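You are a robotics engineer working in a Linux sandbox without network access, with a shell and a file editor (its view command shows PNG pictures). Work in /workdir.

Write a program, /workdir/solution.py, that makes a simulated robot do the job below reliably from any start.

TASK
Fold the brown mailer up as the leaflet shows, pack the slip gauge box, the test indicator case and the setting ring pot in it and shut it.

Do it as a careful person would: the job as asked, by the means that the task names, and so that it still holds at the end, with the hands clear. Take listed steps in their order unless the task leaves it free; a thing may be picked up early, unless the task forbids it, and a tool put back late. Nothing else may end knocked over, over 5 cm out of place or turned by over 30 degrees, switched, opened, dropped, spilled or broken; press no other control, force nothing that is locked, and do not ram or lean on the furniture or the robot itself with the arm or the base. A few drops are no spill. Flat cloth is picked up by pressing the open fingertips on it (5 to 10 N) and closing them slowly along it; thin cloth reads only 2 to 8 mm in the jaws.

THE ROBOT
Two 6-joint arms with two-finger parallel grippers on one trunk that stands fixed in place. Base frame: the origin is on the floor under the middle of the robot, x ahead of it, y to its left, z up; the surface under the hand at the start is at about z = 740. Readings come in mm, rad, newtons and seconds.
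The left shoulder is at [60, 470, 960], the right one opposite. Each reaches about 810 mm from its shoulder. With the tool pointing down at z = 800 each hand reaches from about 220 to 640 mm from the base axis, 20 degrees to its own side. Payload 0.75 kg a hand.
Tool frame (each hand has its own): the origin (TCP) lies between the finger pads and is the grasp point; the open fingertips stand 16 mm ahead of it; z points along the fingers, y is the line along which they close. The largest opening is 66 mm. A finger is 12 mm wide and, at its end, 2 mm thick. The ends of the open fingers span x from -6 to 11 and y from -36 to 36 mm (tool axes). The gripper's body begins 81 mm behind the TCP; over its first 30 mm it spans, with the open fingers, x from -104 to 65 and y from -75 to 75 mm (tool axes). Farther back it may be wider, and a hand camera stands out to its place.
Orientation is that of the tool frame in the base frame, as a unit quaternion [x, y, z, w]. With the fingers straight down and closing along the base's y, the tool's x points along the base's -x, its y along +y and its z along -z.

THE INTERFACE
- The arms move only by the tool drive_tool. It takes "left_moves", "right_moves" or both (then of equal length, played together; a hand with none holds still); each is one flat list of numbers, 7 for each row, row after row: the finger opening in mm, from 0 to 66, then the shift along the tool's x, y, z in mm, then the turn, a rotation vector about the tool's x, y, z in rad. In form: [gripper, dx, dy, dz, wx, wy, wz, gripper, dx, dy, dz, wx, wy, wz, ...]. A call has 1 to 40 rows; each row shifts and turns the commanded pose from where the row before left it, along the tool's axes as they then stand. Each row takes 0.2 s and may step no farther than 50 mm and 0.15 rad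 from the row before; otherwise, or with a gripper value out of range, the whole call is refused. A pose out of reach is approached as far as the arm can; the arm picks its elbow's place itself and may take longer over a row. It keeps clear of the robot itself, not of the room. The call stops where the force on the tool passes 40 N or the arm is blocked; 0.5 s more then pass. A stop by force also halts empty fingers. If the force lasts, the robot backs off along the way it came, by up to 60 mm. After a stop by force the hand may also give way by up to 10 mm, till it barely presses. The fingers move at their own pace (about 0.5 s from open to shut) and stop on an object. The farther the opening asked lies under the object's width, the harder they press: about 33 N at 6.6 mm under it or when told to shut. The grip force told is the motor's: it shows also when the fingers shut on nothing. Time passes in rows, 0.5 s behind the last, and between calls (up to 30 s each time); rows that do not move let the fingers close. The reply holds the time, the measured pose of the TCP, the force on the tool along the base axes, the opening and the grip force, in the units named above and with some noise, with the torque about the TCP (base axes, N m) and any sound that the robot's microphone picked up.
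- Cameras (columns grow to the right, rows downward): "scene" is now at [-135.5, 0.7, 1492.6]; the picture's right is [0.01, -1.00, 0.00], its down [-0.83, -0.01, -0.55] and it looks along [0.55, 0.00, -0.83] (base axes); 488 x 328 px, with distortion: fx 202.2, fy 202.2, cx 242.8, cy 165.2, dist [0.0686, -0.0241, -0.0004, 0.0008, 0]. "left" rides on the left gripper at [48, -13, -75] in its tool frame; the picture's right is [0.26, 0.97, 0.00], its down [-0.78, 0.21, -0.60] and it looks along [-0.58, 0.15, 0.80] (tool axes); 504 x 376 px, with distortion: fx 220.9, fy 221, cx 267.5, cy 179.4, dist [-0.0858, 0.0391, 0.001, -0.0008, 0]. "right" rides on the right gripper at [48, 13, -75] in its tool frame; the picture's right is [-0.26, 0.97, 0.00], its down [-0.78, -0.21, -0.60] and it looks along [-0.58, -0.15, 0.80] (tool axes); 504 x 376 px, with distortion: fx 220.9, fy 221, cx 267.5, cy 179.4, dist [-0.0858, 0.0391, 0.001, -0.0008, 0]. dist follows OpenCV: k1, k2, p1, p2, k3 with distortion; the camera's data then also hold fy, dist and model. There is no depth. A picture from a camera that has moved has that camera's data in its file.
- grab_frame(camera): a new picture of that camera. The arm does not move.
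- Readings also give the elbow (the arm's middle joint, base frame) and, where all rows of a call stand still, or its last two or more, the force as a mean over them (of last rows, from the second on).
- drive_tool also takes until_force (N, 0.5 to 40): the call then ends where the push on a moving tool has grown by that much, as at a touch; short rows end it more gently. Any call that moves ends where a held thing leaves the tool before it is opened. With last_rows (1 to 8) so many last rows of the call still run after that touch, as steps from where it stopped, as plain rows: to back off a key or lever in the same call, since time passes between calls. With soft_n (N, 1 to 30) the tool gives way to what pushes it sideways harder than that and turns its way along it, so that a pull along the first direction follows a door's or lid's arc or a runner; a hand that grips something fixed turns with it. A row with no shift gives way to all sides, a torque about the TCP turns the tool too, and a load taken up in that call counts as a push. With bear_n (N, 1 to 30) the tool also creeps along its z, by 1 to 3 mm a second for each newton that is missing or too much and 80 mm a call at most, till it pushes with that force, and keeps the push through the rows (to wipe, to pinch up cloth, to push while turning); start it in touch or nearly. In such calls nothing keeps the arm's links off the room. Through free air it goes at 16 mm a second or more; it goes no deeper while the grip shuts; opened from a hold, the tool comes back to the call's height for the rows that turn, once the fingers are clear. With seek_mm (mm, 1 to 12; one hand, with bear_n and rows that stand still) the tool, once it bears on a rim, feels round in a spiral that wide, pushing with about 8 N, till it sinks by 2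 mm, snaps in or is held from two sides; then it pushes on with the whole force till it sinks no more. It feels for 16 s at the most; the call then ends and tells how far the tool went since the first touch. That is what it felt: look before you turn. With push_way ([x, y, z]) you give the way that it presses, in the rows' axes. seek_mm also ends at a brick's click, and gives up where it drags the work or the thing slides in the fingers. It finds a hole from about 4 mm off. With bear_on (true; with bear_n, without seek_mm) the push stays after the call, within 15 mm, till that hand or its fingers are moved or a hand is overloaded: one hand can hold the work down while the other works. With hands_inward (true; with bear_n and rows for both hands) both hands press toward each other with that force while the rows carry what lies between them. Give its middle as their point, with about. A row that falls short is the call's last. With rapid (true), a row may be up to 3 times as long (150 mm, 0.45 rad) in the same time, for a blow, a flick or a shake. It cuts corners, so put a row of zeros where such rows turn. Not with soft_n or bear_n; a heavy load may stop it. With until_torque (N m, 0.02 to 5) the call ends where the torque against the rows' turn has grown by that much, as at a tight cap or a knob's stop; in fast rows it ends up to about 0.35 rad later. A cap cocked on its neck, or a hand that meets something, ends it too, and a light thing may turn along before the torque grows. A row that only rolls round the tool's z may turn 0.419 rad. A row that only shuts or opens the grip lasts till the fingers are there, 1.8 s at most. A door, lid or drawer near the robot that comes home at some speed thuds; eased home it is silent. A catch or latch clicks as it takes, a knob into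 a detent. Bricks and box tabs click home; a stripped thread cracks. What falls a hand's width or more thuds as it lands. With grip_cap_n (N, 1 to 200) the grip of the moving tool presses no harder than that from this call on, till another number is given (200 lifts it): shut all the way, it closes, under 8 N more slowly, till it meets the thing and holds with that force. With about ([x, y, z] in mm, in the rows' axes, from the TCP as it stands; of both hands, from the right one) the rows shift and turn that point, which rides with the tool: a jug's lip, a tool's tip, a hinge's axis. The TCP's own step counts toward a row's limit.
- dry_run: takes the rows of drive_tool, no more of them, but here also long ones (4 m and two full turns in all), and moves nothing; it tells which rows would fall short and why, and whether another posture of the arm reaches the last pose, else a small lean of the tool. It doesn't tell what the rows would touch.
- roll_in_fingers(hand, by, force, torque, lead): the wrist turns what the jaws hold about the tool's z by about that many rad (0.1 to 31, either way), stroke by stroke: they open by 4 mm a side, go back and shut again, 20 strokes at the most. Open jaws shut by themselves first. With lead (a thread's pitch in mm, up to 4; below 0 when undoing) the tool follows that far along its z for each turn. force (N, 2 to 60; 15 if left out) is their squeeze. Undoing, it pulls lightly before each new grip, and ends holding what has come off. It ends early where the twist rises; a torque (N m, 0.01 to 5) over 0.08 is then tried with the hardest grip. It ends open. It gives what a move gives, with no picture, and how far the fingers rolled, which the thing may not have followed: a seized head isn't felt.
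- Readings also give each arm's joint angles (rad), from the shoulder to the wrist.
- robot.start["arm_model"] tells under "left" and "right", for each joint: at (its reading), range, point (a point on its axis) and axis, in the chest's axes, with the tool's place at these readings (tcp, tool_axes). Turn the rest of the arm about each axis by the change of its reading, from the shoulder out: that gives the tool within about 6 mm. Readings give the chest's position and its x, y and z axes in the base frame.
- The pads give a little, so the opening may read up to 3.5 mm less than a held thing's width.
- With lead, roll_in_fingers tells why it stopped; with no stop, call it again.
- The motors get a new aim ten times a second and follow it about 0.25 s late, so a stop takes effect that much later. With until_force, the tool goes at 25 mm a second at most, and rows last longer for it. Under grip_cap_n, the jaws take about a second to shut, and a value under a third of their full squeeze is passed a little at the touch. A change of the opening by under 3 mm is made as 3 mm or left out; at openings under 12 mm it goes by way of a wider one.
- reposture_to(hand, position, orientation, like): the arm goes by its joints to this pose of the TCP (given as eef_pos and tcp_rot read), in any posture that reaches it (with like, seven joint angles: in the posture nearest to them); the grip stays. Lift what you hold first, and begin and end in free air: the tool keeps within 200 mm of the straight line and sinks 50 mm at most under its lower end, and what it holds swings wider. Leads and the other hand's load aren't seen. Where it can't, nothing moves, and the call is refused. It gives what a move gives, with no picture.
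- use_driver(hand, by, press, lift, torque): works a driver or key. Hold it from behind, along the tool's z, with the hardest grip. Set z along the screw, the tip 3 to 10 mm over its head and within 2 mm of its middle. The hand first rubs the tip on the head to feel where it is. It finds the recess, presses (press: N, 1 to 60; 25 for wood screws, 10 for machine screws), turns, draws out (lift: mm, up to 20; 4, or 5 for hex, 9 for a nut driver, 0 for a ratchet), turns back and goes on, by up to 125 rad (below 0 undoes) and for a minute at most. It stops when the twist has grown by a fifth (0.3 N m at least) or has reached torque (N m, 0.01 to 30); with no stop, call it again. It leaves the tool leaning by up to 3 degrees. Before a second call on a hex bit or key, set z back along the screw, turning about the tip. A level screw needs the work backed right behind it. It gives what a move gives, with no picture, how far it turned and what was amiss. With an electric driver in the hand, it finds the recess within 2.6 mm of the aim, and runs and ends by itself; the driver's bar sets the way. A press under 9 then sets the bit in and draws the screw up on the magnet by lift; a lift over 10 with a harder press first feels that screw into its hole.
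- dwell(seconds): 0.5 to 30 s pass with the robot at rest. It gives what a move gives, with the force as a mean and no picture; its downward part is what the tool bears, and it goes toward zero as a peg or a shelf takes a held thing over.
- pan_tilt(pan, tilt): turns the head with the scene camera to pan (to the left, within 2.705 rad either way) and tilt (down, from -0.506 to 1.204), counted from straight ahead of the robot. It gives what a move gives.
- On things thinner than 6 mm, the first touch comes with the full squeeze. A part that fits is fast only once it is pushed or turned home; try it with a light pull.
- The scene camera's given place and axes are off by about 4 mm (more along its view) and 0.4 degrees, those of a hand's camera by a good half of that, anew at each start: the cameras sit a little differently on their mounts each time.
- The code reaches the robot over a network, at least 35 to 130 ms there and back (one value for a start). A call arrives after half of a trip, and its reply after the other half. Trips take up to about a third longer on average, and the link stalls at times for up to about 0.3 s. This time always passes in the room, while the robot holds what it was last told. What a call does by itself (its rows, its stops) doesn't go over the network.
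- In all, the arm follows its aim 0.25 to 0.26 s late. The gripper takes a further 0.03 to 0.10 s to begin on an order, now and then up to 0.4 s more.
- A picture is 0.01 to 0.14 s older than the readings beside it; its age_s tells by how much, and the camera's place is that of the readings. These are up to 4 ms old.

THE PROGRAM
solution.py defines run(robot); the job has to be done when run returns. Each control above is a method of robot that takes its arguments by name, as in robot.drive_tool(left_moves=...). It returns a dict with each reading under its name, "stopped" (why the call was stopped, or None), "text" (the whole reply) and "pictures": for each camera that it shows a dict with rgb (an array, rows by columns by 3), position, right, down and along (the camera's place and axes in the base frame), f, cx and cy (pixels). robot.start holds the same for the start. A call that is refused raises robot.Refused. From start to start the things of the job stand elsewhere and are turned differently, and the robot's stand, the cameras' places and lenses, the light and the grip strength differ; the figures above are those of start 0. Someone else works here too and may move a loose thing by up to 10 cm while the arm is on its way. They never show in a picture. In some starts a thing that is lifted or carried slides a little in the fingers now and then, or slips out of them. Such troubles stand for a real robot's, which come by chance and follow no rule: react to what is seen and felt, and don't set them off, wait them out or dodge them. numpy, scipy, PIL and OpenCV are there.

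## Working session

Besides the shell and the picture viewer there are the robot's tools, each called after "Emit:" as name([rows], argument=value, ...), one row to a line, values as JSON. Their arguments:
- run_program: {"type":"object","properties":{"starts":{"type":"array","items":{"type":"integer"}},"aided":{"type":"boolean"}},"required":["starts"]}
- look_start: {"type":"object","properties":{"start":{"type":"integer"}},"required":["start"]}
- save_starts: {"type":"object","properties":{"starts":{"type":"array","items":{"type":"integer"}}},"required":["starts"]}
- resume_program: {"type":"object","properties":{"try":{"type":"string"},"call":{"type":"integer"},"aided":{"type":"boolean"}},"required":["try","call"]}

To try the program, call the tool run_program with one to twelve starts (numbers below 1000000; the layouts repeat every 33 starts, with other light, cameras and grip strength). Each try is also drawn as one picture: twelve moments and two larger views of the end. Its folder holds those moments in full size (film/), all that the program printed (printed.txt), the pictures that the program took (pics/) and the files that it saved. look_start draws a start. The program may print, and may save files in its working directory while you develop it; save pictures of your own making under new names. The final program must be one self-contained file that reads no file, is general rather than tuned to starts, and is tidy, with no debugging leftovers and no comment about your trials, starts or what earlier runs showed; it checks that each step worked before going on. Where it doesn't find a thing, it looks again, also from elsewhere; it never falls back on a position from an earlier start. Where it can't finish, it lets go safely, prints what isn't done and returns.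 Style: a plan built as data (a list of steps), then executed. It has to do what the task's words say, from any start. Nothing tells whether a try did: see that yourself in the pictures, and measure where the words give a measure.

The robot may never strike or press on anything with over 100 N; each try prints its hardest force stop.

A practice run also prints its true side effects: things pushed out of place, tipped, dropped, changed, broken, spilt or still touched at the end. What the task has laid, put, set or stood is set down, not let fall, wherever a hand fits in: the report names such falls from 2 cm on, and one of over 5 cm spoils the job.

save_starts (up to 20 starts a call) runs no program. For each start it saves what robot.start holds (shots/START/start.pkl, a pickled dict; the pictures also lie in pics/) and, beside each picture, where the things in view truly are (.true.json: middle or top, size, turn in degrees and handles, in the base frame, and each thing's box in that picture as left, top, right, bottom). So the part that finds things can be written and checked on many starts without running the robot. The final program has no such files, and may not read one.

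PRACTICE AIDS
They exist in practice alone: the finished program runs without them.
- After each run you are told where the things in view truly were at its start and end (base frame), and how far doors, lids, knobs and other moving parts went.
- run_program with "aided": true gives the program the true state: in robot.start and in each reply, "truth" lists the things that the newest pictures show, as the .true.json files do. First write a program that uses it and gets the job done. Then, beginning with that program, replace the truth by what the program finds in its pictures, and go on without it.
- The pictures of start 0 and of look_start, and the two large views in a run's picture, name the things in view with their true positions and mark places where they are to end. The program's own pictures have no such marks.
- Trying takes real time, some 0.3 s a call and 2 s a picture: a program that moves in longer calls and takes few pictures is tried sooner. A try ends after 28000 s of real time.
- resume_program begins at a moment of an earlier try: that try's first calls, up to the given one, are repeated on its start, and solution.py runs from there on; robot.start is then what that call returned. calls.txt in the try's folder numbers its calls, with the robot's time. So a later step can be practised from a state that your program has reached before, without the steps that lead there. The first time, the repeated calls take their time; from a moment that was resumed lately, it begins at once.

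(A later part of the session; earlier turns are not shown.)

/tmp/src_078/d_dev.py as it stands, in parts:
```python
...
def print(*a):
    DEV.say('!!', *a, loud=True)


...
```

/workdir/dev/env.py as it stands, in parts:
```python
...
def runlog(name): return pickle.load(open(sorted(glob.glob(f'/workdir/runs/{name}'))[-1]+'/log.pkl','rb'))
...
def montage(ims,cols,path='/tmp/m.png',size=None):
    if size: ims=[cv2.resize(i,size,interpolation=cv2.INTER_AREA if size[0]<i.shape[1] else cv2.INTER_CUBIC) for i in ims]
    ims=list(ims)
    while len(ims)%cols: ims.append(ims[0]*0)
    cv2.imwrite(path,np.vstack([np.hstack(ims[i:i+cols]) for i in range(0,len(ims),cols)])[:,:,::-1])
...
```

```bash
cd /workdir && ls; ls -d runs/* 2>/dev/null | tail -12; cat dev/pl.py | head -50; cat src/d_dev.py
```

```text
__pycache__
dev
pics
runs
shots
solution.py
src
start0
runs/077_start41
runs/077_start46
runs/078_start34
runs/078_start43
runs/078_start45
runs/078_start48
runs/078_start49
runs/078_start50
runs/078_start51
runs/078_start52
runs/078_start53
runs/078_start54
"""pl.py RUN [starts] [-v] [-f from_n] [-t to_n] [-g pattern]: print dev log"""
import sys,glob,pickle,re
a=sys.argv[1:]; opt=lambda k,d=None:(a[a.index(k)+1] if k in a else d)
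run=a[0] if a and a[0][0]!='-' else sorted(glob.glob('/workdir/runs/*'))[-1].split('/')[-1][:3]
starts=a[1].split(',') if len(a)>1 and a[1][0].isdigit() and a[0][0]!='-' else None
for d in sorted(glob.glob(f'/workdir/runs/{int(run):03d}_*')):
    if starts and d.split('start')[-1].split('_')[0] not in starts: continue
    try: L=pickle.load(open(d+'/log.pkl','rb'))
    except Exception as e: print(d,e); continue
    print('#####',d.split('/')[-1])
    for loud,l in L['lines']:
        n=int(l.split()[0])
        if int(opt('-f',0))<=n<=int(opt('-t',1e9)) and (re.search(opt('-g'),l) if '-g' in a else loud or '-v' in a): print(l)


import pickle, time, traceback, base64, zlib
np.set_printoptions(precision=1, suppress=True, linewidth=200)
TRUE = {'front': 'front wall', 'back': 'back wall', 'lid': 'lid', 'tuck': 'tuck flap'}
for _s in ('left', 'right'):
    TRUE.update({f'{_s} {a}': f'{_s} {b}' for a, b in (('front ear', 'front ear'), ('back ear', 'back ear'), ('wing', 'lid wing'), ('outer', 'outer wall'), ('top', 'wall top'), ('inner', 'inner wall'))})
SHORT = {k: ''.join(w[0] for w in k.split()) if ' ' in k else k[0].upper() for k in TRUE}


class Dev:
    def __init__(s):
        s.n = 0; s.log = []; s.pics = []; s.truth = {}; s.fresh = []; s.t0 = time.time(); s.snaps = []; s.stamp = {}; s.lines = []; s.looks = []; s.bias = np.zeros(3); s.index = 0; s.items = []

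    def note(s, r):
        if r.get('truth'):
            s.fresh = [t['name'].replace('brown mailer ', '') for t in r['truth']]
            for n, t in zip(s.fresh, r['truth']): s.truth[n] = t; s.stamp[n] = s.n

    def say(s, *a, loud=False):
        s.lines.append((loud, f'{s.n} ' + ' '.join(map(str, a))))

    def called(s, rig, name, k, r):
        s.n += 1; s.note(r); s.rig = rig
        s.log.append((s.n, name, k, {a: b for a, b in r.items() if a != 'pictures'}, time.time() - s.t0, time.process_time()))
        if name == 'grab_frame' and 'pictures' in r:
            s.pics.append(dict(r['pictures'][k['camera']], cam=k['camera'], n=s.n, tag=s.tag, truth=dict(s.truth), fresh=list(s.fresh), stamp=dict(s.stamp)))
    tag = ''; round = 0

    def place(s):
        t = s.truth.get('brown mailer'); return on_bench(*t['centre'][:2], t['yaw']) if t else s.rig.frame

    def angles(s, fresh=False):
        return {k: s.truth[n]['now'] for k, n in TRUE.items() if n in s.truth and (not fresh or n in s.fresh)}

    def st(s, tag, arm, tip=TIP):
        B = arm.rig.frame; P = inverse(B) @ on_bench(*place_of(s.place()) + s.bias); snd = [l for l in arm.rig.reply['text'].split('\n') if 'heard' in l]
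        F = B[:3, :3].T @ vec(*arm.rig.reply[arm.name + '_wrist_force']); f = lambda v: ','.join('%.0f' % x for x in v)
        s.say(f" {tag} {arm.name[0]} {f(apply(arm.at, tip))} e{f(apply(arm.at, tip) - apply(arm.goal, tip))} F{f(F)} g{arm.width} box{f(place_of(P))} t{s.truth.get('brown mailer', {}).get('tilt')}", s.brief(s.angles(True)), *snd)

    def brief(s, A): return ' '.join(f'{SHORT[k]}={v:.0f}' for k, v in A.items() if abs(v) > 1.5)

    def state(s, job):
        d = {k: v for k, v in vars(job).items() if k not in ('rig', 'left', 'right', 'arms', 'sightings', 'clutter', 'support')}
        return pickle.dumps(dict(job=d, frame=job.rig.frame, bias=s.bias, index=s.index, n=s.n, truth=s.truth,
            maps=[None if m is None else zlib.compress(np.packbits(m <= 0).tobytes()) for m in (job.clutter, job.support)],
            arms=[{k: v for k, v in vars(a).items() if k != 'rig'} for a in job.arms]))

    def restore(s, job, blob):
        d = pickle.loads(blob); vars(job).update(d['job']); job.rig.frame = d['frame']; s.bias = d['bias']; s.index = d['index']; s.n = d['n']; s.truth = dict(d['truth'], **s.truth)
        for a, v in zip(job.arms, d['arms']): vars(a).update(v)
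        job.clutter, job.support = (distance_map(np.unpackbits(np.frombuffer(zlib.decompress(m), np.uint8))[:MAP.shape[0] * MAP.shape[1]].reshape(MAP.shape[:2]) > 0) for m in d['maps'])
        job.rig.obstacles = [job.mailer_distance, job.leaflet_distance]

    def begin(s, job, step, attempt):
        s.tag = step.title[:22]; s.say('==', step.title, attempt or '', 't=%.0f' % job.rig.reply['time_s'], loud=True); s.snaps.append((s.n, step.title, s.state(job)))

    def skip(s, job, index):
        if index == 0:
            s.note(job.rig.robot.start); s.rig = job.rig
            s.stop = STOP
            if RESUME:
                blob, count, n = RESUME[min(RESUME, key=lambda t: abs(t - job.rig.reply['time_s']))]
                s.restore(job, zlib.decompress(base64.b64decode(blob))); s.n = n; s.stop = s.index + count
        if index < s.index or index >= s.stop: return True
        s.index = index

    def trouble(s, job):
        for a in job.arms: s.st('trouble', a)
        job.view(); job.view(job.left); job.view(job.right)

    def record(s, job, views, creases, kind):
        s.looks.append(dict(kind=kind, n=s.n, tag=s.tag, pics=list(range(len(s.pics) - len(views), len(s.pics))), cameras=[v.camera for v in views], slack=[v.slack for v in views],
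            known=[zlib.compress(np.packbits(v.known > 0).tobytes()) for v in views], place=job.place, angles=dict(job.angles), creases=list(creases), creased=set(job.creased), notes=set(job.notes),
            true=(place_of(s.place()) + s.bias, s.angles()), truth=dict(s.truth), stamp=dict(s.stamp)))

    def before(s, job, views, creases, kind):
        if s.round != len(job.rounds) and not RESUME: s.bias = job.place - place_of(s.place()); s.round = len(job.rounds)
        s.record(job, views, creases, kind)
        if kind == 'look' and CHEAT: job.place = place_of(s.place()) + s.bias; job.angles.update(s.angles())

    def after(s, job, fit):
        T = s.angles(); e = fit.place - place_of(s.place()) - s.bias; e[2] = wrap(e[2])
        s.say('look', fit.place, 'err', e, np.round(fit.shares, 2) * 100, s.brief(T), '| err', ' '.join(f'{SHORT[k]}={fit.angles[k] - v:.0f}' for k, v in T.items() if abs(fit.angles[k] - v) > 3), loud=True)

    def item(s, job, item, view, guess, distance, found):
        s.items.append((len(s.pics) - 1, item.name, view.camera, guess, distance, s.bias)); t = s.truth.get(item.name)
        if t: e = found[0] - vec(*t['centre'][:2], t['yaw']); e[2] = wrap(e[2], 180) * bool(item.roll)
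        s.say('found', item.name[:4], found[0], '%.2f' % found[1], t and e, t and t.get('tilt'))

    def glance(s, job, views, fit):
        s.record(job, views, [], 'glance'); s.say('glance', fit.place - job.place, np.round(fit.shares, 2) * 100, fit.count, 'true', place_of(s.place()) + s.bias - job.place)

    def save(s):
        pickle.dump(dict(log=s.log, pics=s.pics, snaps=s.snaps, lines=s.lines, looks=s.looks, items=s.items), open('log.pkl', 'wb'))


DEV = Dev(); RESUME = None; STOP = 99; CHEAT = False
_print = print


def print(*a):
    DEV.say('!!', *a, loud=True)


_run = run


def run(robot):
    try: _run(robot)
    except Exception: DEV.say(traceback.format_exc(), loud=True)
    finally:
        DEV.say('real %.0f s, cpu %.0f s, pics %d' % (time.time() - DEV.t0, time.process_time(), len(DEV.pics)), loud=True); DEV.save()
```

```bash
cd /workdir && python3 dev/pl.py 078 48 -f 150 | cut -c1-330
```

```text
##### 078_start48
152 adjust n 27 rms 1.78 [-1.1 -0.5  0.4  4.5 -1.  -3. ] [-1.9 -0.1 -0.5  3.8  2.1 -0.6] [ 1.3 -2.2 -1. ]
159 look [ 411.3  -54.1 -148.9] err [0.  0.1 0.1] [92. 91. 93.]  | err 
159 == break the front and back creases  t=234
170 seesaw 28 21.7
172 !! break the front and back creases: the front wall is not between the fingers
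185 look [ 410.4  -38.9 -152.4] err [-1.9  2.3  0.6] [86. 61. 37.] F=-5 B=26 | err F=61 B=-28
191 look [ 409.1  -37.6 -152.4] err [-3.1  3.6  0.6] [80. 62. 50.] F=-5 B=26 | err F=54 B=-28
197 look [ 410.6  -37.  -152.6] err [-1.7  4.2  0.4] [85. 61. 30.] F=-5 B=26 | err F=56 B=-27
199 !! Stopped (the mailer cannot be made out). Not done: break the front and back creases; stand the back wall up; turn the box to face the robot; fold the left ears in; fold the right ears in; roll the right wall and lock it; roll the left wall and lock it; bring the box to the middle; pack the slip gauge box; pack the test in
199 real 352 s, cpu 13 s, pics 68
```

```bash
cd /workdir && python3 dev/pl.py 078 48 -v -f 150 -t 186 | cut -c1-250; for s in 34 43 45 49 50 51 52 53 54; do python3 dev/pl.py 078 $s -g ' (edge|top|pinch|bent) l|seesaw' | head -6 | cut -c1-200; done
```

```text
##### 078_start48
151 cal right (-60, 65, 0, 300) 0.82 142
152 adjust n 27 rms 1.78 [-1.1 -0.5  0.4  4.5 -1.  -3. ] [-1.9 -0.1 -0.5  3.8  2.1 -0.6] [ 1.3 -2.2 -1. ]
159 look [ 411.3  -54.1 -148.9] err [0.  0.1 0.1] [92. 91. 93.]  | err 
159 == break the front and back creases  t=234
162 glance [ 0.2 -0.4  0.5] [90.] 162 true [-0.  -0.1 -0.1]
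164  hold r 10,87,7 e-0,2,4 F6,1,26 g0.0 box-1,-0,-0 t0 
166  edge l 24,-108,0 e-0,1,0 F0,-15,6 g31.7 box-1,-0,-0 t0 
167  top l 24,3,146 e-0,-4,-11 F-1,-6,-1 g29.9 box-4,13,1 t22 B=22 ro=2
170 seesaw 28 21.7
172 !! break the front and back creases: the front wall is not between the fingers
172  trouble l 52,-67,61 e7,-5,-7 F0,-18,8 g0.0 box2,28,7 t28 F=-22 B=28 ro=4
172  trouble r 7,104,7 e-3,19,4 F4,5,27 g0.0 box2,28,7 t28 F=-22 B=28 ro=4
185 look [ 410.4  -38.9 -152.4] err [-1.9  2.3  0.6] [86. 61. 37.] F=-5 B=26 | err F=61 B=-28
##### 078_start34
184  edge l 24,-108,0 e0,2,0 F2,-15,5 g31.5 box0,-0,0 t0 
185  top l 24,7,160 e-0,0,2 F-0,-8,9 g29.8 box1,36,0 t68 F=14 B=67 lbe=-2 rbe=-2 ro=3
188 seesaw 24 23.2
190  pinch l 45,-65,60 e-0,1,0 F1,-5,4 g2.0 box0,5,0 t25 F=6 B=24 ro=3
193  bent l 44,-53,27 e-1,3,2 F2,-5,2 g2.2 box-1,4,1 t1 F=86 B=24
##### 078_start43
169  edge l 24,-109,1 e-0,1,1 F1,-17,8 g32.2 box-0,0,0 t0 
170  top l 24,7,160 e1,1,2 F1,-9,8 g29.8 box0,39,0 t70 F=8 B=70 ro=2
173 seesaw 26 24.1
175  pinch l 46,-68,63 e1,-3,-1 F2,-7,4 g2.2 box1,6,0 t25 F=7 B=25 ro=3
178  bent l 45,-52,29 e0,5,4 F1,-6,3 g2.4 box-2,8,0 t0 F=86 B=25
##### 078_start45
182  edge l 23,-109,1 e-1,1,1 F2,-18,9 g31.6 box-1,-1,-0 t0 
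183  top l 24,8,159 e1,2,1 F2,-8,8 g29.7 box-2,38,-0 t70 F=8 B=70 ro=2
186 seesaw 26 23.6
188  pinch l 47,-62,65 e2,2,1 F2,-9,5 g1.9 box-1,7,-0 t27 F=5 B=27 ro=2
191  bent l 46,-54,26 e1,3,1 F1,-6,2 g1.9 box-3,4,-0 t1 F=87 B=27
##### 078_start49
169  edge l 24,-108,0 e-0,1,0 F0,-12,5 g31.3 box-1,-1,0 t0 
170  top l 22,6,160 e-2,-1,2 F-1,-9,8 g30.1 box-1,37,0 t70 F=9 B=69 rbe=-2 ro=2
173 seesaw 24 24.2
175  pinch l 46,-65,61 e1,2,1 F-0,-4,3 g1.9 box-1,5,1 t25 F=6 B=25 ro=3
178  bent l 46,-55,28 e1,2,3 F0,-4,2 g1.9 box-0,3,1 t2 F=85 B=25
##### 078_start50
169  edge l 24,-110,1 e0,-0,1 F-0,-16,6 g31.5 box0,-1,0 t0 
170  top l 25,6,159 e1,1,2 F0,-9,7 g30.0 box-1,39,0 t70 F=8 B=70 ro=2
173 seesaw 24 23.5
175  pinch l 46,-64,61 e1,2,2 F-0,-5,4 g2.1 box-0,8,0 t26 F=4 B=26 ro=3
178  bent l 46,-56,26 e1,0,2 F2,-6,3 g2.1 box0,4,-1 t1 F=86 B=25
##### 078_start51
178  edge l 23,-107,0 e-1,3,0 F0,-13,9 g32.2 box0,0,-0 t0 
179  top l 25,9,158 e1,1,1 F0,-9,5 g30.5 box1,40,-0 t70 F=7 B=70 ro=2
182 seesaw 26 24.3
184  pinch l 46,-59,65 e1,5,1 F1,-8,4 g1.9 box0,8,-0 t28 F=3 B=28 ro=2
187  bent l 46,-54,29 e1,2,4 F1,-6,2 g2.4 box-0,3,-0 t3 F=82 B=28
##### 078_start52
169  edge l 24,-109,0 e0,1,0 F1,-14,7 g31.8 box-1,-1,-0 t0 
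170  top l 24,8,161 e-1,2,3 F-0,-11,9 g30.1 box-2,36,-0 t69 F=14 B=67 L=2 lbe=-2 rbe=-2 ro=3
173 seesaw 24 24.4
175  pinch l 46,-64,60 e1,2,-0 F2,-9,5 g1.8 box-2,5,-0 t25 F=6 B=25 ro=3
178  bent l 45,-53,28 e0,3,3 F2,-5,2 g1.8 box-2,4,1 t3 F=85 B=25
##### 078_start53
169  edge l 24,-108,1 e-0,1,1 F-1,-14,9 g31.9 box-0,-1,0 t0 
170  top l 23,7,159 e-0,-0,1 F0,-8,7 g29.7 box-0,37,0 t70 F=7 B=70 ro=2
173 seesaw 24 23.9
175  pinch l 45,-64,61 e-0,2,1 F0,-5,4 g1.9 box-0,5,0 t25 F=5 B=25 ro=2
178  bent l 46,-54,27 e1,2,3 F1,-5,3 g2.2 box0,2,1 t2 F=85 B=25
##### 078_start54
197  edge l 24,-109,1 e0,1,1 F-0,-14,6 g31.9 box-1,-1,0 t0 
198  top l 25,0,149 e1,-6,-8 F1,-9,0 g30.2 box-2,35,0 t67 F=8 B=65 L=2 ro=3
201 seesaw 24 24.1
203  pinch l 45,-65,61 e-0,1,1 F1,-6,3 g2.1 box-2,5,0 t25 F=5 B=25 ro=3
206  bent l 46,-56,28 e1,0,3 F2,-5,3 g2.5 box-1,2,1 t2 F=84 B=25
```

```bash
cd /workdir && cat dev/env.py; ls runs/078_start48 runs/078_start48/film
```

```text
"""loads the src parts into the caller's namespace"""
import glob,pickle,json,sys,time,os
_src=''.join(open(f).read() for f in sorted(glob.glob('/workdir/src/p[0-9]_*.py')))+open('/workdir/src/d_dev.py').read()
open('/tmp/_all.py','w').write(_src); exec(compile(_src,'/tmp/_all.py','exec')); print=_print
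class Still:
    class Refused(Exception): pass
    def __init__(s,start): s.start=start
def shot(n):
    st=pickle.load(open(f'/workdir/shots/{n}/start.pkl','rb')); tr={}
    for c in ('left','right','scene'):
        for t in json.load(open(f'/workdir/shots/{n}/pics/000_{c}.true.json'))['things']: tr[t['name'].replace('brown mailer ','')]=t
    return st,tr
def runlog(name): return pickle.load(open(sorted(glob.glob(f'/workdir/runs/{name}'))[-1]+'/log.pkl','rb'))
def true_place(tr): t=tr['brown mailer']; return on_bench(*t['centre'][:2],t['yaw'])
def montage(ims,cols,path='/tmp/m.png',size=None):
    if size: ims=[cv2.resize(i,size,interpolation=cv2.INTER_AREA if size[0]<i.shape[1] else cv2.INTER_CUBIC) for i in ims]
    ims=list(ims)
    while len(ims)%cols: ims.append(ims[0]*0)
    cv2.imwrite(path,np.vstack([np.hstack(ims[i:i+cols]) for i in range(0,len(ims),cols)])[:,:,::-1])
def scene_pose(p): return pose(Rotation.from_matrix(np.c_[p['right'],p['down'],p['along']]).as_matrix(),p['position'])
def draw(view,frames,camera=None,sc=2,card=False,rgb=None):
    c0=view.camera; view.camera=c0 if camera is None else camera
    im=np.uint8(np.clip(np.dstack([view.card*120+128]*3) if card else rgb,0,255)); im=cv2.resize(im,None,fx=sc,fy=sc,interpolation=cv2.INTER_CUBIC)
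    ch,P,ac,bk=view.rim(frames)
    for (u,v),b in zip((view.pixels(P)+.5)*sc-.5,bk): cv2.circle(im,(int(u*16),int(v*16)),20,(0,255,0) if b else (255,0,0),-1,cv2.LINE_AA,4)
    view.camera=c0; return im
def plain(p): return cv2.undistort(p['rgb'],vec((p['f'],0,p['cx']),(0,p['fy'],p['cy']),(0,0,1)),vec(*p['dist']))
def reload_job(L,n):
    job=Job(Still(shot(6)[0])); DEV.restore(job,[s for s in L['snaps'] if s[0]<=n][-1][2]); return job
def hand_view(L,k,job):
    p=L['pics'][k]; arm=job.left if p['cam']=='left' else job.right
    r=[l for l in L['log'] if l[0]<p['n'] and 'left_eef_pos' in l[3]][-1][3]; job.rig.reply=r; arm.q=arm.reading()
    job.rig.call=lambda *a,**kw:dict(pictures={p['cam']:p}); return job.view(None if p['cam']=='scene' else arm)
runs/078_start48:
calls.txt
film
film.png
log.pkl
pics
printed.txt
solution.py

runs/078_start48/film:
00_0s.png
01_18s.png
02_48s.png
03_69s.png
04_87s.png
05_100s.png
06_121s.png
07_148s.png
08_185s.png
09_231s.png
10_273s.png
11_293s.png
```

```bash
cd /workdir && cat > /tmp/a.py <<'E'
exec(open('/workdir/dev/env.py').read())
for name,ns in (('078_start48',(165,166,167,168,171,172)),('078_start54',(197,198)),('078_start53',(169,170))):
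    L=runlog(name)
    for l in L['log']:
        if l[0] in ns:
            r=l[3]; print(name,l[0],l[1],len(l[2].get('left_moves',[]))//7,r['time_s'],r['stopped'],r['left_eef_pos'],r['left_wrist_force'],r['left_joint angles'],r['left_grip_width'], [x for x in r['text'].split('\n') if 'short' in x or 'heard' in x])
L=runlog('078_start48')
ims=[p['rgb'] for p in L['pics'] if 168<=p['n']<=176]
print([(p['n'],p['cam']) for p in L['pics'] if 168<=p['n']<=176])
montage(ims,3,size=(600,430))
E
python3 /tmp/a.py
```

```text
078_start48 165 drive_tool 6 245.7 None [343.7, 24.3, 760.9] [-1.7, 4.2, 1.4] [1.028, 0.822, 0.0, 1.316, -0.08, 0.932, 1.6] 29.9 []
078_start48 166 drive_tool 6 247.5 None [345.0, 19.1, 755.3] [-7.9, 12.6, 5.8] [1.031, 0.846, 0.0, 1.288, -0.08, 0.932, 1.606] 31.7 []
078_start48 167 drive_tool 13 250.7 None [398.2, -70.9, 903.3] [-2.0, 6.2, -0.7] [1.03, 0.817, 0.0, 0.874, -0.066, 1.035, 1.602] 29.9 []
078_start48 168 drive_tool 9 253.2 None [339.4, 29.0, 824.3] [1.7, -4.3, -0.8] [1.03, 0.646, 0.0, 1.421, -0.077, 0.927, 1.604] 29.9 []
078_start48 171 drive_tool 14 257.0 None [319.7, -10.8, 804.6] [-10.1, 17.6, 6.6] [0.862, 0.681, 0.0, 1.808, 1.775, 0.635, -0.415] 37.1 []
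078_start48 172 drive_tool 4 258.6 None [317.1, -13.8, 803.9] [-9.5, 15.6, 7.7] [0.871, 0.682, 0.0, 1.805, 1.782, 0.63, -0.431] 0.0 []
078_start54 197 drive_tool 6 306.6 None [332.5, 43.5, 757.1] [-6.1, 12.4, 5.9] [0.995, 0.773, 0.0, 1.426, 0.024, 0.887, 1.489] 31.9 []
078_start54 198 drive_tool 13 309.8 None [380.9, -48.0, 906.8] [-5.2, 7.2, 0.4] [1.0, 0.698, 0.0, 1.075, 0.063, 0.972, 1.482] 30.2 []
078_start53 169 drive_tool 6 254.1 None [342.4, 32.0, 757.3] [-5.7, 12.5, 8.7] [0.995, 0.796, 0.0, 1.381, 0.01, 0.871, 1.442] 31.9 []
078_start53 170 drive_tool 13 257.3 None [392.7, -63.4, 919.1] [-4.1, 7.0, 6.9] [1.0, 0.73, 0.0, 0.991, 0.047, 0.967, 1.436] 29.7 []
[(169, 'scene'), (170, 'left'), (173, 'scene'), (174, 'left'), (175, 'right')]
```

View /tmp/m.png

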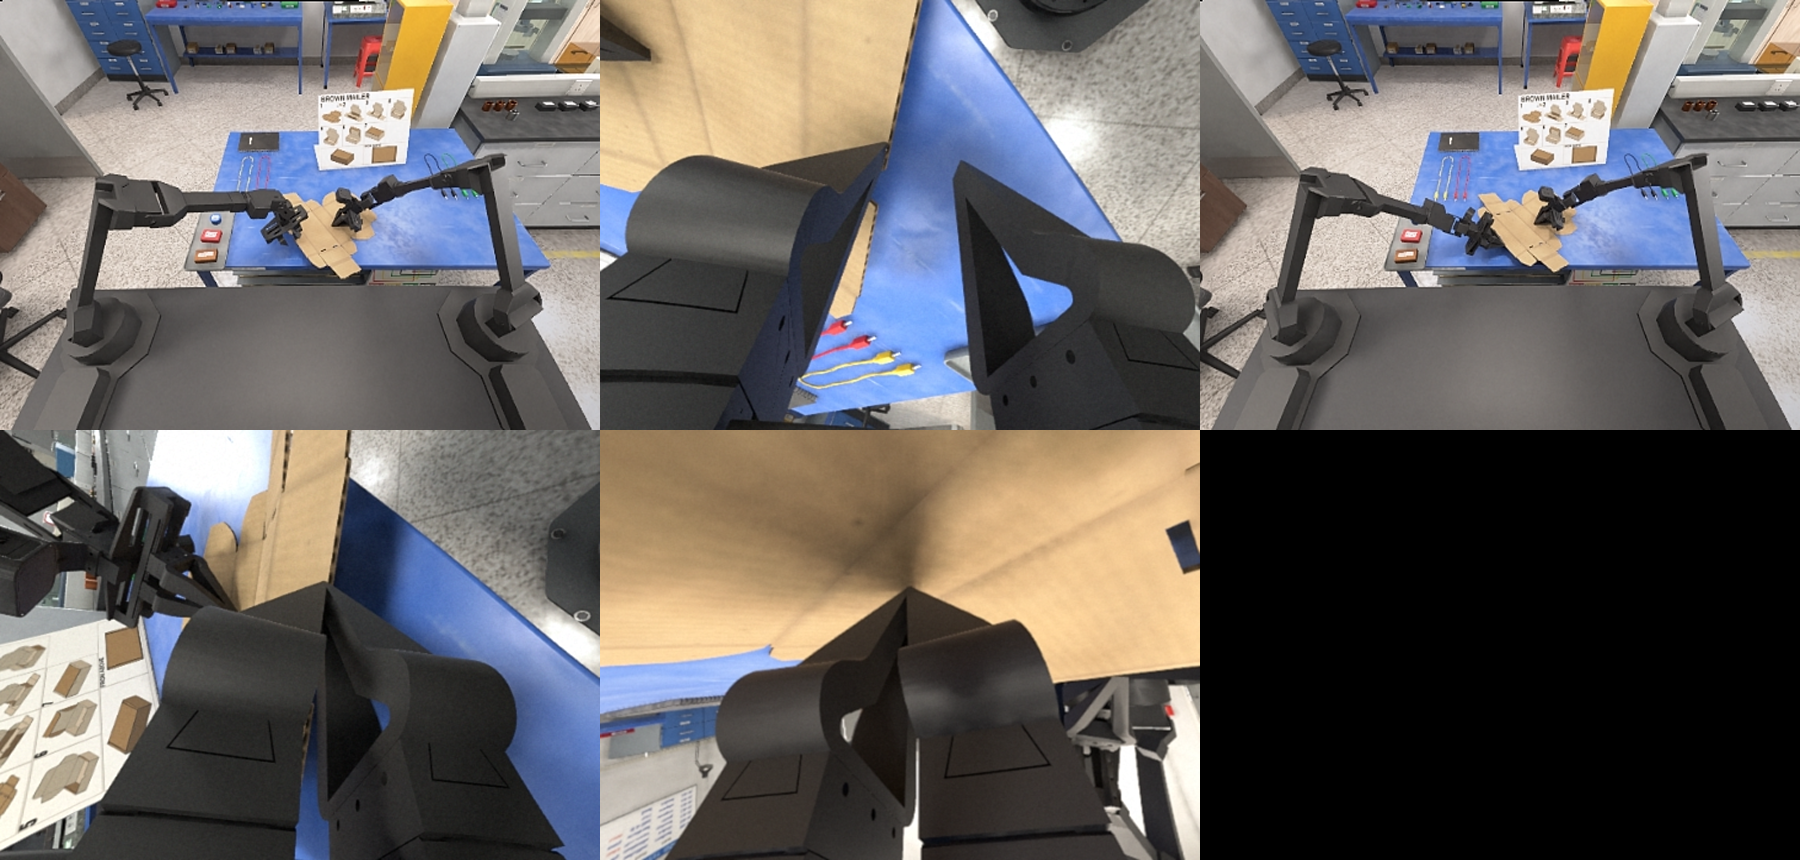

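```bash
cd /workdir && python3 dev/pl.py 078 51 -v -f 478 | cut -c1-260
```

```text
##### 078_start51
485 look [395.3 -15.1 -89.5] err [ 0.4 -0.3  0.3] [90. 85. 81.] F=90 B=90 T=50 lfe=90 lbe=90 lo=90 lt=80 li=100 rfe=90 rbe=90 ro=90 rt=80 ri=99 | err L=4 T=-4 lfe=5 lt=5 rfe=4 rt=9
485 == fold the wings in and lower the lid  t=821
490 glance [ 6.7  1.6 -0. ] [94.] 417 true [-0.4  0.3 -0.3]
492  pinch l -99,54,112 e0,-1,-0 F-2,-2,3 g1.9 box-0,-0,-0 t0 L=2 T=50 lfe=90 lo=90 lt=80 li=100 ro=90 rt=80 ri=99
493  L10 l -99,48,112 e0,-2,-1 F-2,-4,6 g1.9 box-0,-0,-0 t0 L=8 lfe=90 lo=90 lt=80 li=100 rfe=90 ro=90 rt=80 ri=99
495  p108 l -84,48,111 e-1,1,-2 F-2,-1,0 g1.9 box-3,3,-2 t0 T=50 lfe=90 lw=109 lo=90 lt=80 li=100 rw=57 ro=90 rt=80 ri=99
498  p108 r 84,48,112 e1,1,-1 F3,-1,3 g1.9 box-3,6,-2 t1 T=50 lfe=90 lw=63 lo=90 lt=80 li=100 rw=105 ro=90 rt=80 ri=99
501  off l -135,44,112 e-2,-0,0 F-1,-2,2 g24.0 box-2,5,-2 t0 L=8 lfe=90 lw=62 lo=90 lt=80 li=100 rfe=90 rw=58 ro=90 rt=80 ri=99
502  w112 l -81,42,124 e-4,6,1 F-4,-2,1 g33.4 box4,8,-3 t0 L=7 T=50 lfe=90 lw=97 lo=90 lt=80 li=100 rw=120 ro=90 rt=80 ri=99
503  L46 l -77,1,95 e-0,1,-1 F-1,2,3 g33.6 box11,-7,-2 t0 L=34 lfe=90 lw=94 lo=90 lt=80 li=100 rfe=90 rw=130 ro=90 rt=80 ri=99
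506  handed r 19,2,128 e3,6,2 F0,1,3 g0.0 box20,-25,-5 t0 F=90 B=91 L=24 T=50 lfe=90 lw=73 lo=90 lt=80 li=99 rw=69 rt=84
509  pushed r 16,3,99 e-0,7,16 F8,-4,21 g0.0 box11,-36,-4 t0 F=90 B=91 L=25 T=51 lw=72 lt=82 li=97 rw=70 ro=90 rt=84 ri=95
518 look [353.1 -29.5 -93.1] err [ 1.2 -0.7  0.6] [92. 66. 51.] F=90 B=91 L=14 T=50 lfe=90 lbe=90 lw=64 lo=90 lt=82 li=97 rfe=90 rbe=90 rw=70 ro=90 rt=84 ri=95 | err B=-3 L=6 T=-19 lfe=6 lw=21 lt=4 li=5 rfe=5 rw=9 rt=4 ri=4
518 == bring the box to the middle  t=900
520 glance [3.6 0.6 0.3] [95.] 254 true [-1.2  0.7 -0.6]
522 !! bring the box to the middle: the front wall is not between the fingers
522  trouble l -37,-33,55 e16,24,39 F-7,-2,31 g0.0 box20,30,-1 t0 F=85 B=89 L=21 T=100 lfe=90 lw=63 lo=90 lt=85 li=94 rfe=90 rw=70
522  trouble r 115,17,215 e0,-2,1 F-2,2,-1 g66.0 box20,30,-1 t0 F=85 B=89 L=21 T=100 lfe=90 lw=63 lo=90 lt=85 li=94 rfe=90 rw=70
534 look [383.2 -51.4 -93.7] err [ 1.3 -0.6  1. ] [89. 82. 85.] F=89 B=90 L=14 T=55 lfe=90 lbe=90 lw=63 lo=90 lt=85 li=94 rfe=90 rbe=90 rw=70 ro=90 rt=84 ri=95 | err T=-6 lfe=7 lw=16 li=7 rfe=4 rw=7 rt=4 ri=4
534 == bring the box to the middle 1 t=927
536 glance [4.9 0.4 0.1] [94.] 272 true [-1.3  0.6 -1. ]
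538  front l -51,-56,19 e2,2,3 F-3,-2,5 g2.4 box4,1,-0 t0 F=88 B=90 L=12 T=63 lfe=90 lw=58 lo=90 lt=85 li=94 rw=70 ri=95
541  carried l -50,-57,19 e3,-1,2 F-5,-5,8 g1.9 box7,-1,-2 t0 F=90 B=90 L=12 T=63 lfe=90 lw=51 lo=90 lt=85 li=94 rw=70 ri=95
550 look [392.2 -18.2 -90.7] err [ 0.3 -0.4  1. ] [86. 88. 83.] F=90 B=90 L=10 T=48 lfe=90 lbe=90 lw=51 lo=90 lt=85 li=94 rfe=90 rbe=90 rw=70 ro=90 rt=84 ri=95 | err lfe=8 lw=24 lt=3 li=6 rfe=5 rt=5 ri=4
550 == fold the wings in and lower the lid 1 t=953
557 glance [ 5.2  2.9 -0. ] [88.] 388 true [-0.3  0.4 -1. ]
559 !! fold the wings in and lower the lid: a wing is not between the fingers
559  trouble l -90,36,111 e-0,1,0 F-2,-1,1 g0.0 box-2,7,-4 t0 L=10 lfe=90 lw=51 lo=90 lt=85 li=94 rfe=90 rw=65 ro=90 rt=84 ri=95
559  trouble r 93,36,112 e1,1,2 F4,-2,3 g1.9 box-2,7,-4 t0 L=10 lfe=90 lw=51 lo=90 lt=85 li=94 rfe=90 rw=65 ro=90 rt=84 ri=95
574 look [399.8 -15.6 -94. ] err [0.9 0.3 0.7] [91. 91. 76.] F=90 B=89 L=10 T=48 lfe=90 lbe=90 lw=51 lo=90 lt=85 li=94 rfe=90 rbe=90 rw=65 ro=90 rt=84 ri=95 | err lfe=8 lw=-3 lt=4 li=5 rfe=5 rt=6 ri=3
576 !! Stopped (fold the wings in and lower the lid). Not done: fold the wings in and lower the lid; shut the lid; clear the tray's place; slide the tray back
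576 real 1452 s, cpu 33 s, pics 142
```

```bash
cd /workdir && python3 dev/pl.py 078 54 -v -f 490 -t 640 | cut -c1-260
```

```text
##### 078_start54
500 look [395.2 -16.1 -90. ] err [ 1.5  1.1 -0.4] [91. 92. 84.] F=90 B=90 T=51 lfe=90 lbe=90 lo=90 lt=80 li=99 rfe=90 rbe=90 ro=90 rt=80 ri=99 | err lt=6 rt=8
500 == fold the wings in and lower the lid  t=864
505 glance [-0.1  0.1  0.4] [91.] 460 true [-1.5 -1.1  0.4]
507  pinch l -98,57,114 e1,2,1 F-3,-4,0 g2.1 box1,1,-1 t0 T=50 lo=90 lt=80 li=99 rfe=90 ro=90 rt=80 ri=99
508  L10 l -98,48,114 e1,-1,1 F-2,-4,7 g2.1 box1,1,-1 t0 L=9 T=50 lo=90 lt=80 li=99 rfe=90 ro=90 rt=80 ri=99
510  p108 l -85,45,113 e-1,0,0 F-3,-1,1 g2.1 box-1,0,-1 t0 L=2 T=50 lw=108 lo=90 lt=80 li=99 rfe=90 rw=58 ro=90 rt=80 ri=99
513  p108 r 83,44,113 e-0,-1,-0 F2,-1,2 g2.1 box-2,2,-2 t1 L=2 T=50 lw=62 lo=90 lt=80 li=99 rfe=90 rw=106 ro=90 rt=80 ri=99
516  off l -134,44,113 e-1,1,2 F-1,-3,1 g23.9 box-1,2,-2 t0 L=9 lw=61 lo=90 lt=80 li=99 rfe=90 rw=59 ro=90 rt=80 ri=99
517  w112 l -80,39,123 e-3,5,1 F-4,-2,1 g35.9 box7,5,-3 t0 L=8 T=50 lw=96 lo=90 lt=80 li=99 rfe=90 rw=125 ro=90 rt=80 ri=99
518  L46 l -75,-2,97 e2,-1,1 F-2,1,4 g33.4 box15,-7,-2 t0 L=37 T=50 lw=94 lo=90 lt=80 li=99 rfe=90 rw=136 ro=90 rt=80 ri=99
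521  handed r 4,-9,141 e-12,-6,18 F2,-5,18 g0.0 box-16,11,-14 t0 F=90 B=90 L=26 T=103 lw=55 lo=89 lt=86 li=93 rw=73 rt=80 ri=99
523 !! fold the wings in and lower the lid: stopped in row 6 (right hand): the force on the tool passed its limit at 40 N (the readings are from after the stop)
523  trouble l -195,-28,130 e0,0,0 F0,0,1 g38.2 box-23,32,-15 t0 F=90 B=90 L=31 T=93 lw=55 lt=95 rfe=90 rw=73 ro=90 rt=95 ri=86
523  trouble r -6,-8,134 e0,0,0 F-1,1,2 g0.0 box-23,32,-15 t0 F=90 B=90 L=31 T=93 lw=55 lt=95 rfe=90 rw=73 ro=90 rt=95 ri=86
538 look [ 429.3    6.9 -105. ] err [ 1.6  0.1 -0.3] [94. 95. 89.] F=90 B=90 L=16 T=56 lfe=90 lbe=90 lw=55 lo=90 lt=95 li=84 rfe=90 rbe=90 rw=73 ro=90 rt=95 ri=86 | err lbe=-4 lt=-8 li=16 rt=-6 ri=14
538 == bring the box to the middle  t=945
540 glance [ 3.1 -1.9 -0.5] [84.] 394 true [ 0.4 -2.1 -0.7]
542 !! bring the box to the middle: the front wall is not between the fingers
542  trouble l -52,-55,16 e0,2,0 F-1,-2,0 g0.0 box17,36,-8 t0 F=90 B=89 L=14 T=56 lfe=90 lw=54 lo=90 lt=95 li=84 rw=72
542  trouble r 166,-23,215 e1,-1,1 F-1,1,0 g65.9 box17,36,-8 t0 F=90 B=89 L=14 T=56 lfe=90 lw=54 lo=90 lt=95 li=84 rw=72
554 look [ 461.6  -19.9 -112.5] err [ 1.9 -0.7  0.2] [99. 91. 93.] F=90 B=89 L=14 T=56 lfe=90 lbe=90 lw=54 lo=90 lt=95 li=84 rfe=90 rbe=90 rw=72 ro=90 rt=95 ri=85 | err lbe=-5 lt=-7 li=16 rt=-6 ri=13
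554 == bring the box to the middle 1 t=968
556 glance [1.2 1.5 0.4] [89.] 422 true [-1.9  0.7 -0.2]
558  front l -56,-44,25 e-4,13,10 F-1,2,10 g2.5 box-0,10,-4 t0 F=88 B=89 L=12 T=64 lfe=90 lw=57 lo=90 lt=94 li=85 rw=72
561  carried l -51,-47,25 e1,9,9 F-6,0,18 g2.1 box0,10,1 t0 F=90 B=89 L=12 T=64 lfe=90 lw=57 lo=90 lt=94 li=85 rw=72 ri=87
570 look [403.5 -12.7 -88.2] err [2.8 0.5 0.5] [93. 83. 85.] F=90 B=89 L=11 T=49 lfe=90 lbe=90 lw=57 lo=90 lt=94 li=85 rfe=90 rbe=90 rw=72 ro=90 rt=93 ri=87 | err B=3 L=-3 lbe=-6 lt=-5 li=14 rw=-3 ri=11
570 == fold the wings in and lower the lid 1 t=993
577 glance [0.8 0.9 0. ] [93.] 440 true [-2.8 -0.5 -0.5]
579  pinch l -95,35,110 e-1,0,-1 F-3,-1,2 g2.1 box-1,-2,-0 t0 L=11 T=49 lw=55 lo=90 lt=94 li=85 rfe=90 rw=69 ro=90 rt=93 ri=87
579  L10 l -95,35,110 e-1,0,-1 F-3,-1,2 g2.1 box-1,-2,-0 t0 L=11 T=49 lw=55 lo=90 lt=94 li=85 rfe=90 rw=69 ro=90 rt=93 ri=87
581  p108 l -83,37,111 e0,-1,-1 F-2,-1,1 g2.1 box0,-3,-0 t0 L=6 T=49 lw=108 lo=90 lt=94 li=85 rfe=90 rw=60 ro=90 rt=93 ri=87
584  p108 r 83,39,113 e-0,0,1 F3,-1,1 g2.1 box-1,0,-0 t1 L=5 T=49 lw=61 lo=90 lt=94 li=85 rfe=90 rw=107 ro=90 rt=93 ri=87
587  off l -133,35,111 e-0,-0,1 F-1,-3,1 g23.9 box1,-1,-0 t0 L=13 lw=60 lo=90 lt=94 li=85 rfe=90 rw=60 ro=90 rt=93 ri=87
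588  w112 l -76,26,122 e1,-0,1 F-4,-3,2 g35.9 box1,-1,-0 t0 L=12 T=49 lw=113 lo=90 lt=94 li=85 rfe=90 rw=117 ro=90 rt=93 ri=87
589  L46 l -71,-11,93 e5,-4,1 F-1,1,2 g33.6 box1,-7,-0 t0 L=44 T=49 lw=120 lo=90 lt=94 li=85 rfe=90 rw=121 ro=90 rt=93 ri=87
592  handed r 16,-2,112 e0,1,-0 F-0,2,2 g0.0 box2,-7,1 t0 F=90 B=92 L=44 T=49 lw=119 lo=90 lt=94 li=85 rw=87 rt=93 ri=87
595  pushed r 17,1,77 e1,4,1 F-2,2,4 g0.0 box2,-8,1 t0 F=90 B=92 L=70 T=49 lw=88 lt=94 rfe=90 rw=88 ro=90 rt=93 ri=87
604 look [394.2 -15.5 -88.3] err [1.5 0.7 0.3] [91. 99. 99.] F=90 B=91 L=40 T=49 lfe=90 lbe=90 lw=86 lo=90 lt=94 li=85 rfe=90 rbe=90 rw=86 ro=90 rt=93 ri=87 | err lbe=-6 lt=-5 li=14 ri=11
604 == shut the lid  t=1069
607 glance [1.  1.2 0.2] [91.] 423 true [-1.5 -0.7 -0.3]
610  stop r 5,66,20 e1,4,2 F2,3,16 g57.8 box1,-3,-0 t0 F=90 B=91 L=40 T=49 lw=86 lt=94 li=85 rw=86 ro=90 rt=93 ri=87
611  t49 l 1,-26,138 e1,-0,-0 F0,1,2 g49.8 box1,-3,-0 t0 F=90 B=91 L=40 T=55 lw=86 lt=94 li=85 rw=86 ro=90 rt=93 ri=87
612  t63 l -1,-30,121 e-1,3,0 F6,2,0 g50.0 box1,-3,-0 t0 F=90 B=91 L=45 T=73 lw=87 lt=94 li=85 rw=87 ro=90 rt=93 ri=87
613  t76 l -2,-31,104 e-2,4,0 F2,-1,2 g50.0 box1,-3,-0 t0 F=90 B=91 L=51 T=86 lw=88 lt=94 li=85 rw=88 ro=90 rt=93 ri=87
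614  t90 l -5,-23,99 e-5,7,-1 F1,-1,3 g50.2 box-1,2,-2 t0 F=90 B=91 L=53 T=99 lw=88 lt=94 li=85 rw=88 ro=90 rt=93 ri=87
615  t104 l -4,-17,97 e-5,6,0 F1,-2,4 g50.4 box-1,2,-2 t0 F=90 B=91 L=53 T=111 lw=88 lt=94 li=85 rw=88 ro=90 rt=93 ri=87
617  52/116 l -3,-19,90 e-3,5,1 F-3,-2,6 g37.4 box-1,2,-3 t0 F=90 B=91 L=56 T=123 lw=88 lt=94 li=85 rw=88 ro=90 rt=93 ri=87
618  58/116 l -2,-23,81 e-3,4,0 F-5,-3,7 g37.8 box-1,2,-3 t0 F=90 B=91 L=64 T=123 lw=88 lt=94 li=85 rw=88 ro=90 rt=93 ri=87
619  64/116 l -2,-26,74 e-2,3,0 F-6,-6,9 g38.2 box-1,2,-2 t0 F=90 B=91 L=71 T=122 lw=88 lt=94 li=85 rw=88 ro=90 rt=93 ri=87
620  69/114 l -2,-28,68 e-3,3,-0 F-4,-4,8 g40.1 box-1,2,-2 t0 F=90 B=91 L=76 T=116 lw=88 lt=94 li=85 rw=88 ro=90 rt=93 ri=87
621  73/110 l -2,-29,64 e-2,4,0 F-6,-5,9 g41.0 box-1,2,-2 t0 F=90 B=91 L=79 T=113 lw=88 lt=94 li=85 rw=88 ro=90 rt=93 ri=87
622  away l -5,-41,61 e-5,3,-2 F-3,0,3 g56.8 box-1,-5,-1 t0 F=90 B=92 L=80 T=98 lw=88 lo=90 lt=94 li=85 rw=88 rt=93 ri=87
623  L82 l -4,-42,56 e-4,4,-1 F-6,-2,6 g56.4 box-1,-5,-1 t0 F=89 B=91 L=86 T=94 lw=89 lo=90 lt=94 li=85 rw=89 rt=93 ri=87
624  L87 l -4,-42,51 e-4,4,-0 F-1,-0,10 g56.2 box-0,-6,-1 t0 F=89 B=91 L=91 T=88 lw=89 lo=90 lt=94 li=85 rw=89 rt=93 ri=87
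625  L90 l -3,-41,50 e-3,5,3 F-6,-3,16 g56.2 box-0,-5,-1 t0 F=89 B=91 L=92 T=88 lw=89 lo=90 lt=94 li=85 rw=89 rt=93 ri=87
626  L90 l -3,-41,50 e-3,5,3 F-4,-2,22 g56.2 box-0,-5,-1 t0 F=89 B=91 L=92 T=88 lw=89 lo=90 lt=94 li=85 rw=89 rt=93 ri=87
634 look [390.8 -14.9 -89.1] err [1.1 0.3 0.5] [91. 99. 98.] F=89 B=91 L=92 T=88 lfe=90 lbe=90 lw=89 lo=90 lt=94 li=85 rfe=90 rbe=90 rw=89 ro=90 rt=93 ri=87 | err lbe=-6 lw=-5 lt=-5 li=14 rw=-4 ri=11
634 == clear the tray's place  t=1112
637 glance [ 0.5  0.3 -0.2] [91.] 341 true [-1.1 -0.3 -0.5]
```

```bash
cd /workdir && for r in 077 078; do python3 dev/pl.py $r -g '^\d+  (p108 r|w112|L46|handed)' | sed -E 's/ (lfe|rfe|lo|lt|li|ro|rt|ri|lbe|rbe|T|F|B)=[-0-9]+//g' | cut -c1-120; done
```

```text
##### 077_start33
519  p108 r 82,43,113 e-1,-1,-0 F2,-1,2 g1.9 box-1,3,-1 t0 L=3 lw=61 rw=107
523  w112 l -76,32,123 e1,0,1 F-4,-3,1 g36.0 box-1,3,-0 t0 L=8 lw=116 rw=111
524  L46 l -73,-7,95 e4,-4,1 F1,2,2 g33.6 box-2,-6,-0 t0 L=39 lw=122 rw=116
527  handed r 15,-1,121 e-1,3,1 F-1,1,2 g0.0 box-1,-6,1 t0 L=40 lw=121 rw=86
##### 077_start34
##### 077_start35
508  p108 r 83,47,113 e-1,-0,1 F2,-1,2 g1.9 box-1,3,0 t0 L=2 lw=60 rw=108
512  w112 l -76,36,122 e0,1,0 F-3,-4,2 g36.0 box-1,4,0 t0 L=6 lw=116 rw=112
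513  L46 l -74,-2,95 e3,-2,-1 F-2,0,4 g33.5 box-1,-3,0 t0 L=38 lw=121 rw=117
516  handed r 16,-2,125 e-0,1,-0 F-0,2,3 g0.0 box-0,-4,1 t0 L=39 lw=121 rw=86
##### 077_start37
539  p108 r 84,48,113 e1,0,-0 F3,-1,2 g1.9 box-1,3,-1 t0 lw=62 rw=107
543  w112 l -78,37,124 e-1,1,1 F-3,-3,2 g35.8 box-0,3,-1 t0 L=6 lw=113 rw=113
544  L46 l -73,-1,97 e3,-2,1 F-0,2,4 g33.6 box1,-7,-0 t0 lw=120 rw=119
547  handed r 17,-2,126 e1,2,-0 F-1,1,3 g0.0 box2,-8,1 t0 L=36 lw=118 rw=86
##### 077_start38
555  p108 r 84,46,112 e1,1,-1 F4,-1,2 g1.9 box-1,5,-1 t0 lw=62 rw=107
559  w112 l -77,37,123 e-0,3,1 F-4,-2,2 g33.8 box-1,4,-0 t0 L=6 lw=116 rw=112
560  L46 l -73,-4,95 e4,-3,-0 F0,1,3 g33.9 box-0,-6,1 t0 L=38 lw=120 rw=118
563  handed r 16,-3,122 e-0,1,-2 F-1,1,2 g0.0 box1,-7,1 t0 L=38 lw=119 rw=86
##### 077_start40
##### 077_start41
518  p108 r 83,46,113 e-0,-1,0 F3,-1,1 g2.0 box-2,3,-1 t0 lw=61 rw=106
522  w112 l -77,35,124 e-0,0,2 F-3,-3,1 g35.5 box-2,3,-0 t0 L=6 lw=115 rw=112
523  L46 l -73,-4,96 e3,-4,0 F-1,1,2 g35.5 box-2,-8,-0 t0 L=36 lw=120 rw=118
526  handed r 16,-1,127 e-0,3,1 F-0,2,3 g0.0 box-1,-8,1 t0 L=36 lw=119 rw=86
##### 077_start46
##### 078_start34
500  p108 r 83,47,113 e-0,2,0 F2,-1,1 g2.0 box-1,3,1 t0 L=2 lw=60 rw=108
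504  w112 l -76,35,123 e1,1,1 F-3,-3,1 g34.6 box-1,2,1 t0 L=6 lw=116 rw=111
505  L46 l -74,-4,95 e3,-3,-1 F-3,1,3 g34.6 box-2,-8,2 t0 L=37 lw=119 rw=118
508  handed r 16,-1,124 e0,3,-0 F-1,1,3 g0.0 box-1,-8,2 t0 L=36 lw=118 rw=86
##### 078_start43
485  p108 r 84,46,113 e1,0,1 F3,-2,2 g1.9 box-2,5,-1 t0 L=2 lw=61 rw=107
489  w112 l -80,37,123 e-3,2,1 F-4,-2,2 g33.6 box-1,4,-0 t0 L=7 lw=112 rw=113
490  L46 l -74,-2,96 e2,-2,1 F-2,2,2 g33.6 box-1,-6,-0 t0 L=37 lw=119 rw=118
493  handed r 17,-3,124 e1,1,-1 F-1,2,3 g0.0 box1,-8,1 t0 L=38 lw=118 rw=86
##### 078_start45
507  p108 r 82,47,114 e-2,-1,1 F3,-2,1 g1.9 box-1,3,-0 t1 lw=60 rw=107
511  w112 l -76,36,124 e1,0,1 F-3,-3,0 g35.4 box-1,5,1 t0 L=6 lw=115 rw=109
512  L46 l -73,-2,97 e3,-3,1 F-1,2,2 g35.9 box-2,-7,1 t0 L=36 lw=119 rw=116
515  handed r 16,-2,128 e0,2,1 F1,1,4 g0.0 box-1,-8,2 t0 L=36 lw=119 rw=86
##### 078_start48
##### 078_start49
485  p108 r 83,45,113 e-1,0,1 F2,-0,2 g1.9 box-2,3,-0 t0 L=2 lw=61 rw=107
489  w112 l -76,35,124 e1,2,2 F-4,-2,1 g35.6 box-1,3,1 t0 L=8 lw=115 rw=116
490  L46 l -72,-5,96 e4,-3,1 F0,1,2 g36.0 box-1,-6,1 t0 L=39 lw=120 rw=118
493  handed r 16,-2,122 e0,1,0 F-0,1,3 g0.0 box0,-6,1 t0 L=39 lw=119 rw=86
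##### 078_start50
484  p108 r 82,45,114 e-1,1,1 F3,-2,3 g2.1 box0,2,-0 t0 L=3 lw=60 rw=108
488  w112 l -76,33,123 e1,0,1 F-3,-3,1 g36.0 box0,2,-0 t0 L=7 lw=116 rw=112
489  L46 l -73,-5,96 e3,-3,1 F-1,2,3 g33.9 box-1,-5,1 t0 L=39 lw=121 rw=117
492  handed r 16,-2,121 e0,2,-1 F0,1,3 g0.0 box0,-5,1 t0 L=40 lw=121 rw=86
##### 078_start51
498  p108 r 84,48,112 e1,1,-1 F3,-1,3 g1.9 box-3,6,-2 t1 lw=63 rw=105
502  w112 l -81,42,124 e-4,6,1 F-4,-2,1 g33.4 box4,8,-3 t0 L=7 lw=97 rw=120
503  L46 l -77,1,95 e-0,1,-1 F-1,2,3 g33.6 box11,-7,-2 t0 L=34 lw=94 rw=130
506  handed r 19,2,128 e3,6,2 F0,1,3 g0.0 box20,-25,-5 t0 L=24 lw=73 rw=69
##### 078_start52
488  p108 r 83,44,113 e-0,-0,0 F2,-0,1 g1.8 box-3,3,-1 t0 L=2 lw=61 rw=106
492  w112 l -77,34,123 e-0,2,1 F-4,-3,1 g34.6 box-1,3,-1 t0 L=7 lw=114 rw=112
493  L46 l -73,-5,95 e4,-3,1 F-1,1,3 g34.6 box-1,-5,0 t0 L=39 lw=121 rw=118
496  handed r 17,-2,122 e1,1,0 F-1,2,3 g0.0 box-1,-6,0 t0 L=39 lw=120 rw=86
##### 078_start53
487  p108 r 83,48,113 e0,1,0 F3,-1,2 g1.9 box-3,4,-2 t1 lw=61 rw=107
491  w112 l -78,39,124 e-2,3,1 F-3,-2,0 g34.0 box-2,3,-1 t0 L=5 lw=113 rw=113
492  L46 l -74,-1,97 e3,-1,1 F-1,1,2 g34.3 box-1,-6,-1 t0 L=36 lw=118 rw=117
495  handed r 17,-1,127 e0,3,0 F0,1,3 g0.0 box0,-8,0 t0 L=36 lw=118 rw=85
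##### 078_start54
513  p108 r 83,44,113 e-0,-1,-0 F2,-1,2 g2.1 box-2,2,-2 t1 L=2 lw=62 rw=106
517  w112 l -80,39,123 e-3,5,1 F-4,-2,1 g35.9 box7,5,-3 t0 L=8 lw=96 rw=125
518  L46 l -75,-2,97 e2,-1,1 F-2,1,4 g33.4 box15,-7,-2 t0 L=37 lw=94 rw=136
521  handed r 4,-9,141 e-12,-6,18 F2,-5,18 g0.0 box-16,11,-14 t0 L=26 lw=55 rw=73
584  p108 r 83,39,113 e-0,0,1 F3,-1,1 g2.1 box-1,0,-0 t1 L=5 lw=61 rw=107
588  w112 l -76,26,122 e1,-0,1 F-4,-3,2 g35.9 box1,-1,-0 t0 L=12 lw=113 rw=117
589  L46 l -71,-11,93 e5,-4,1 F-1,1,2 g33.6 box1,-7,-0 t0 L=44 lw=120 rw=121
592  handed r 16,-2,112 e0,1,-0 F-0,2,2 g0.0 box2,-7,1 t0 L=44 lw=119 rw=87
```

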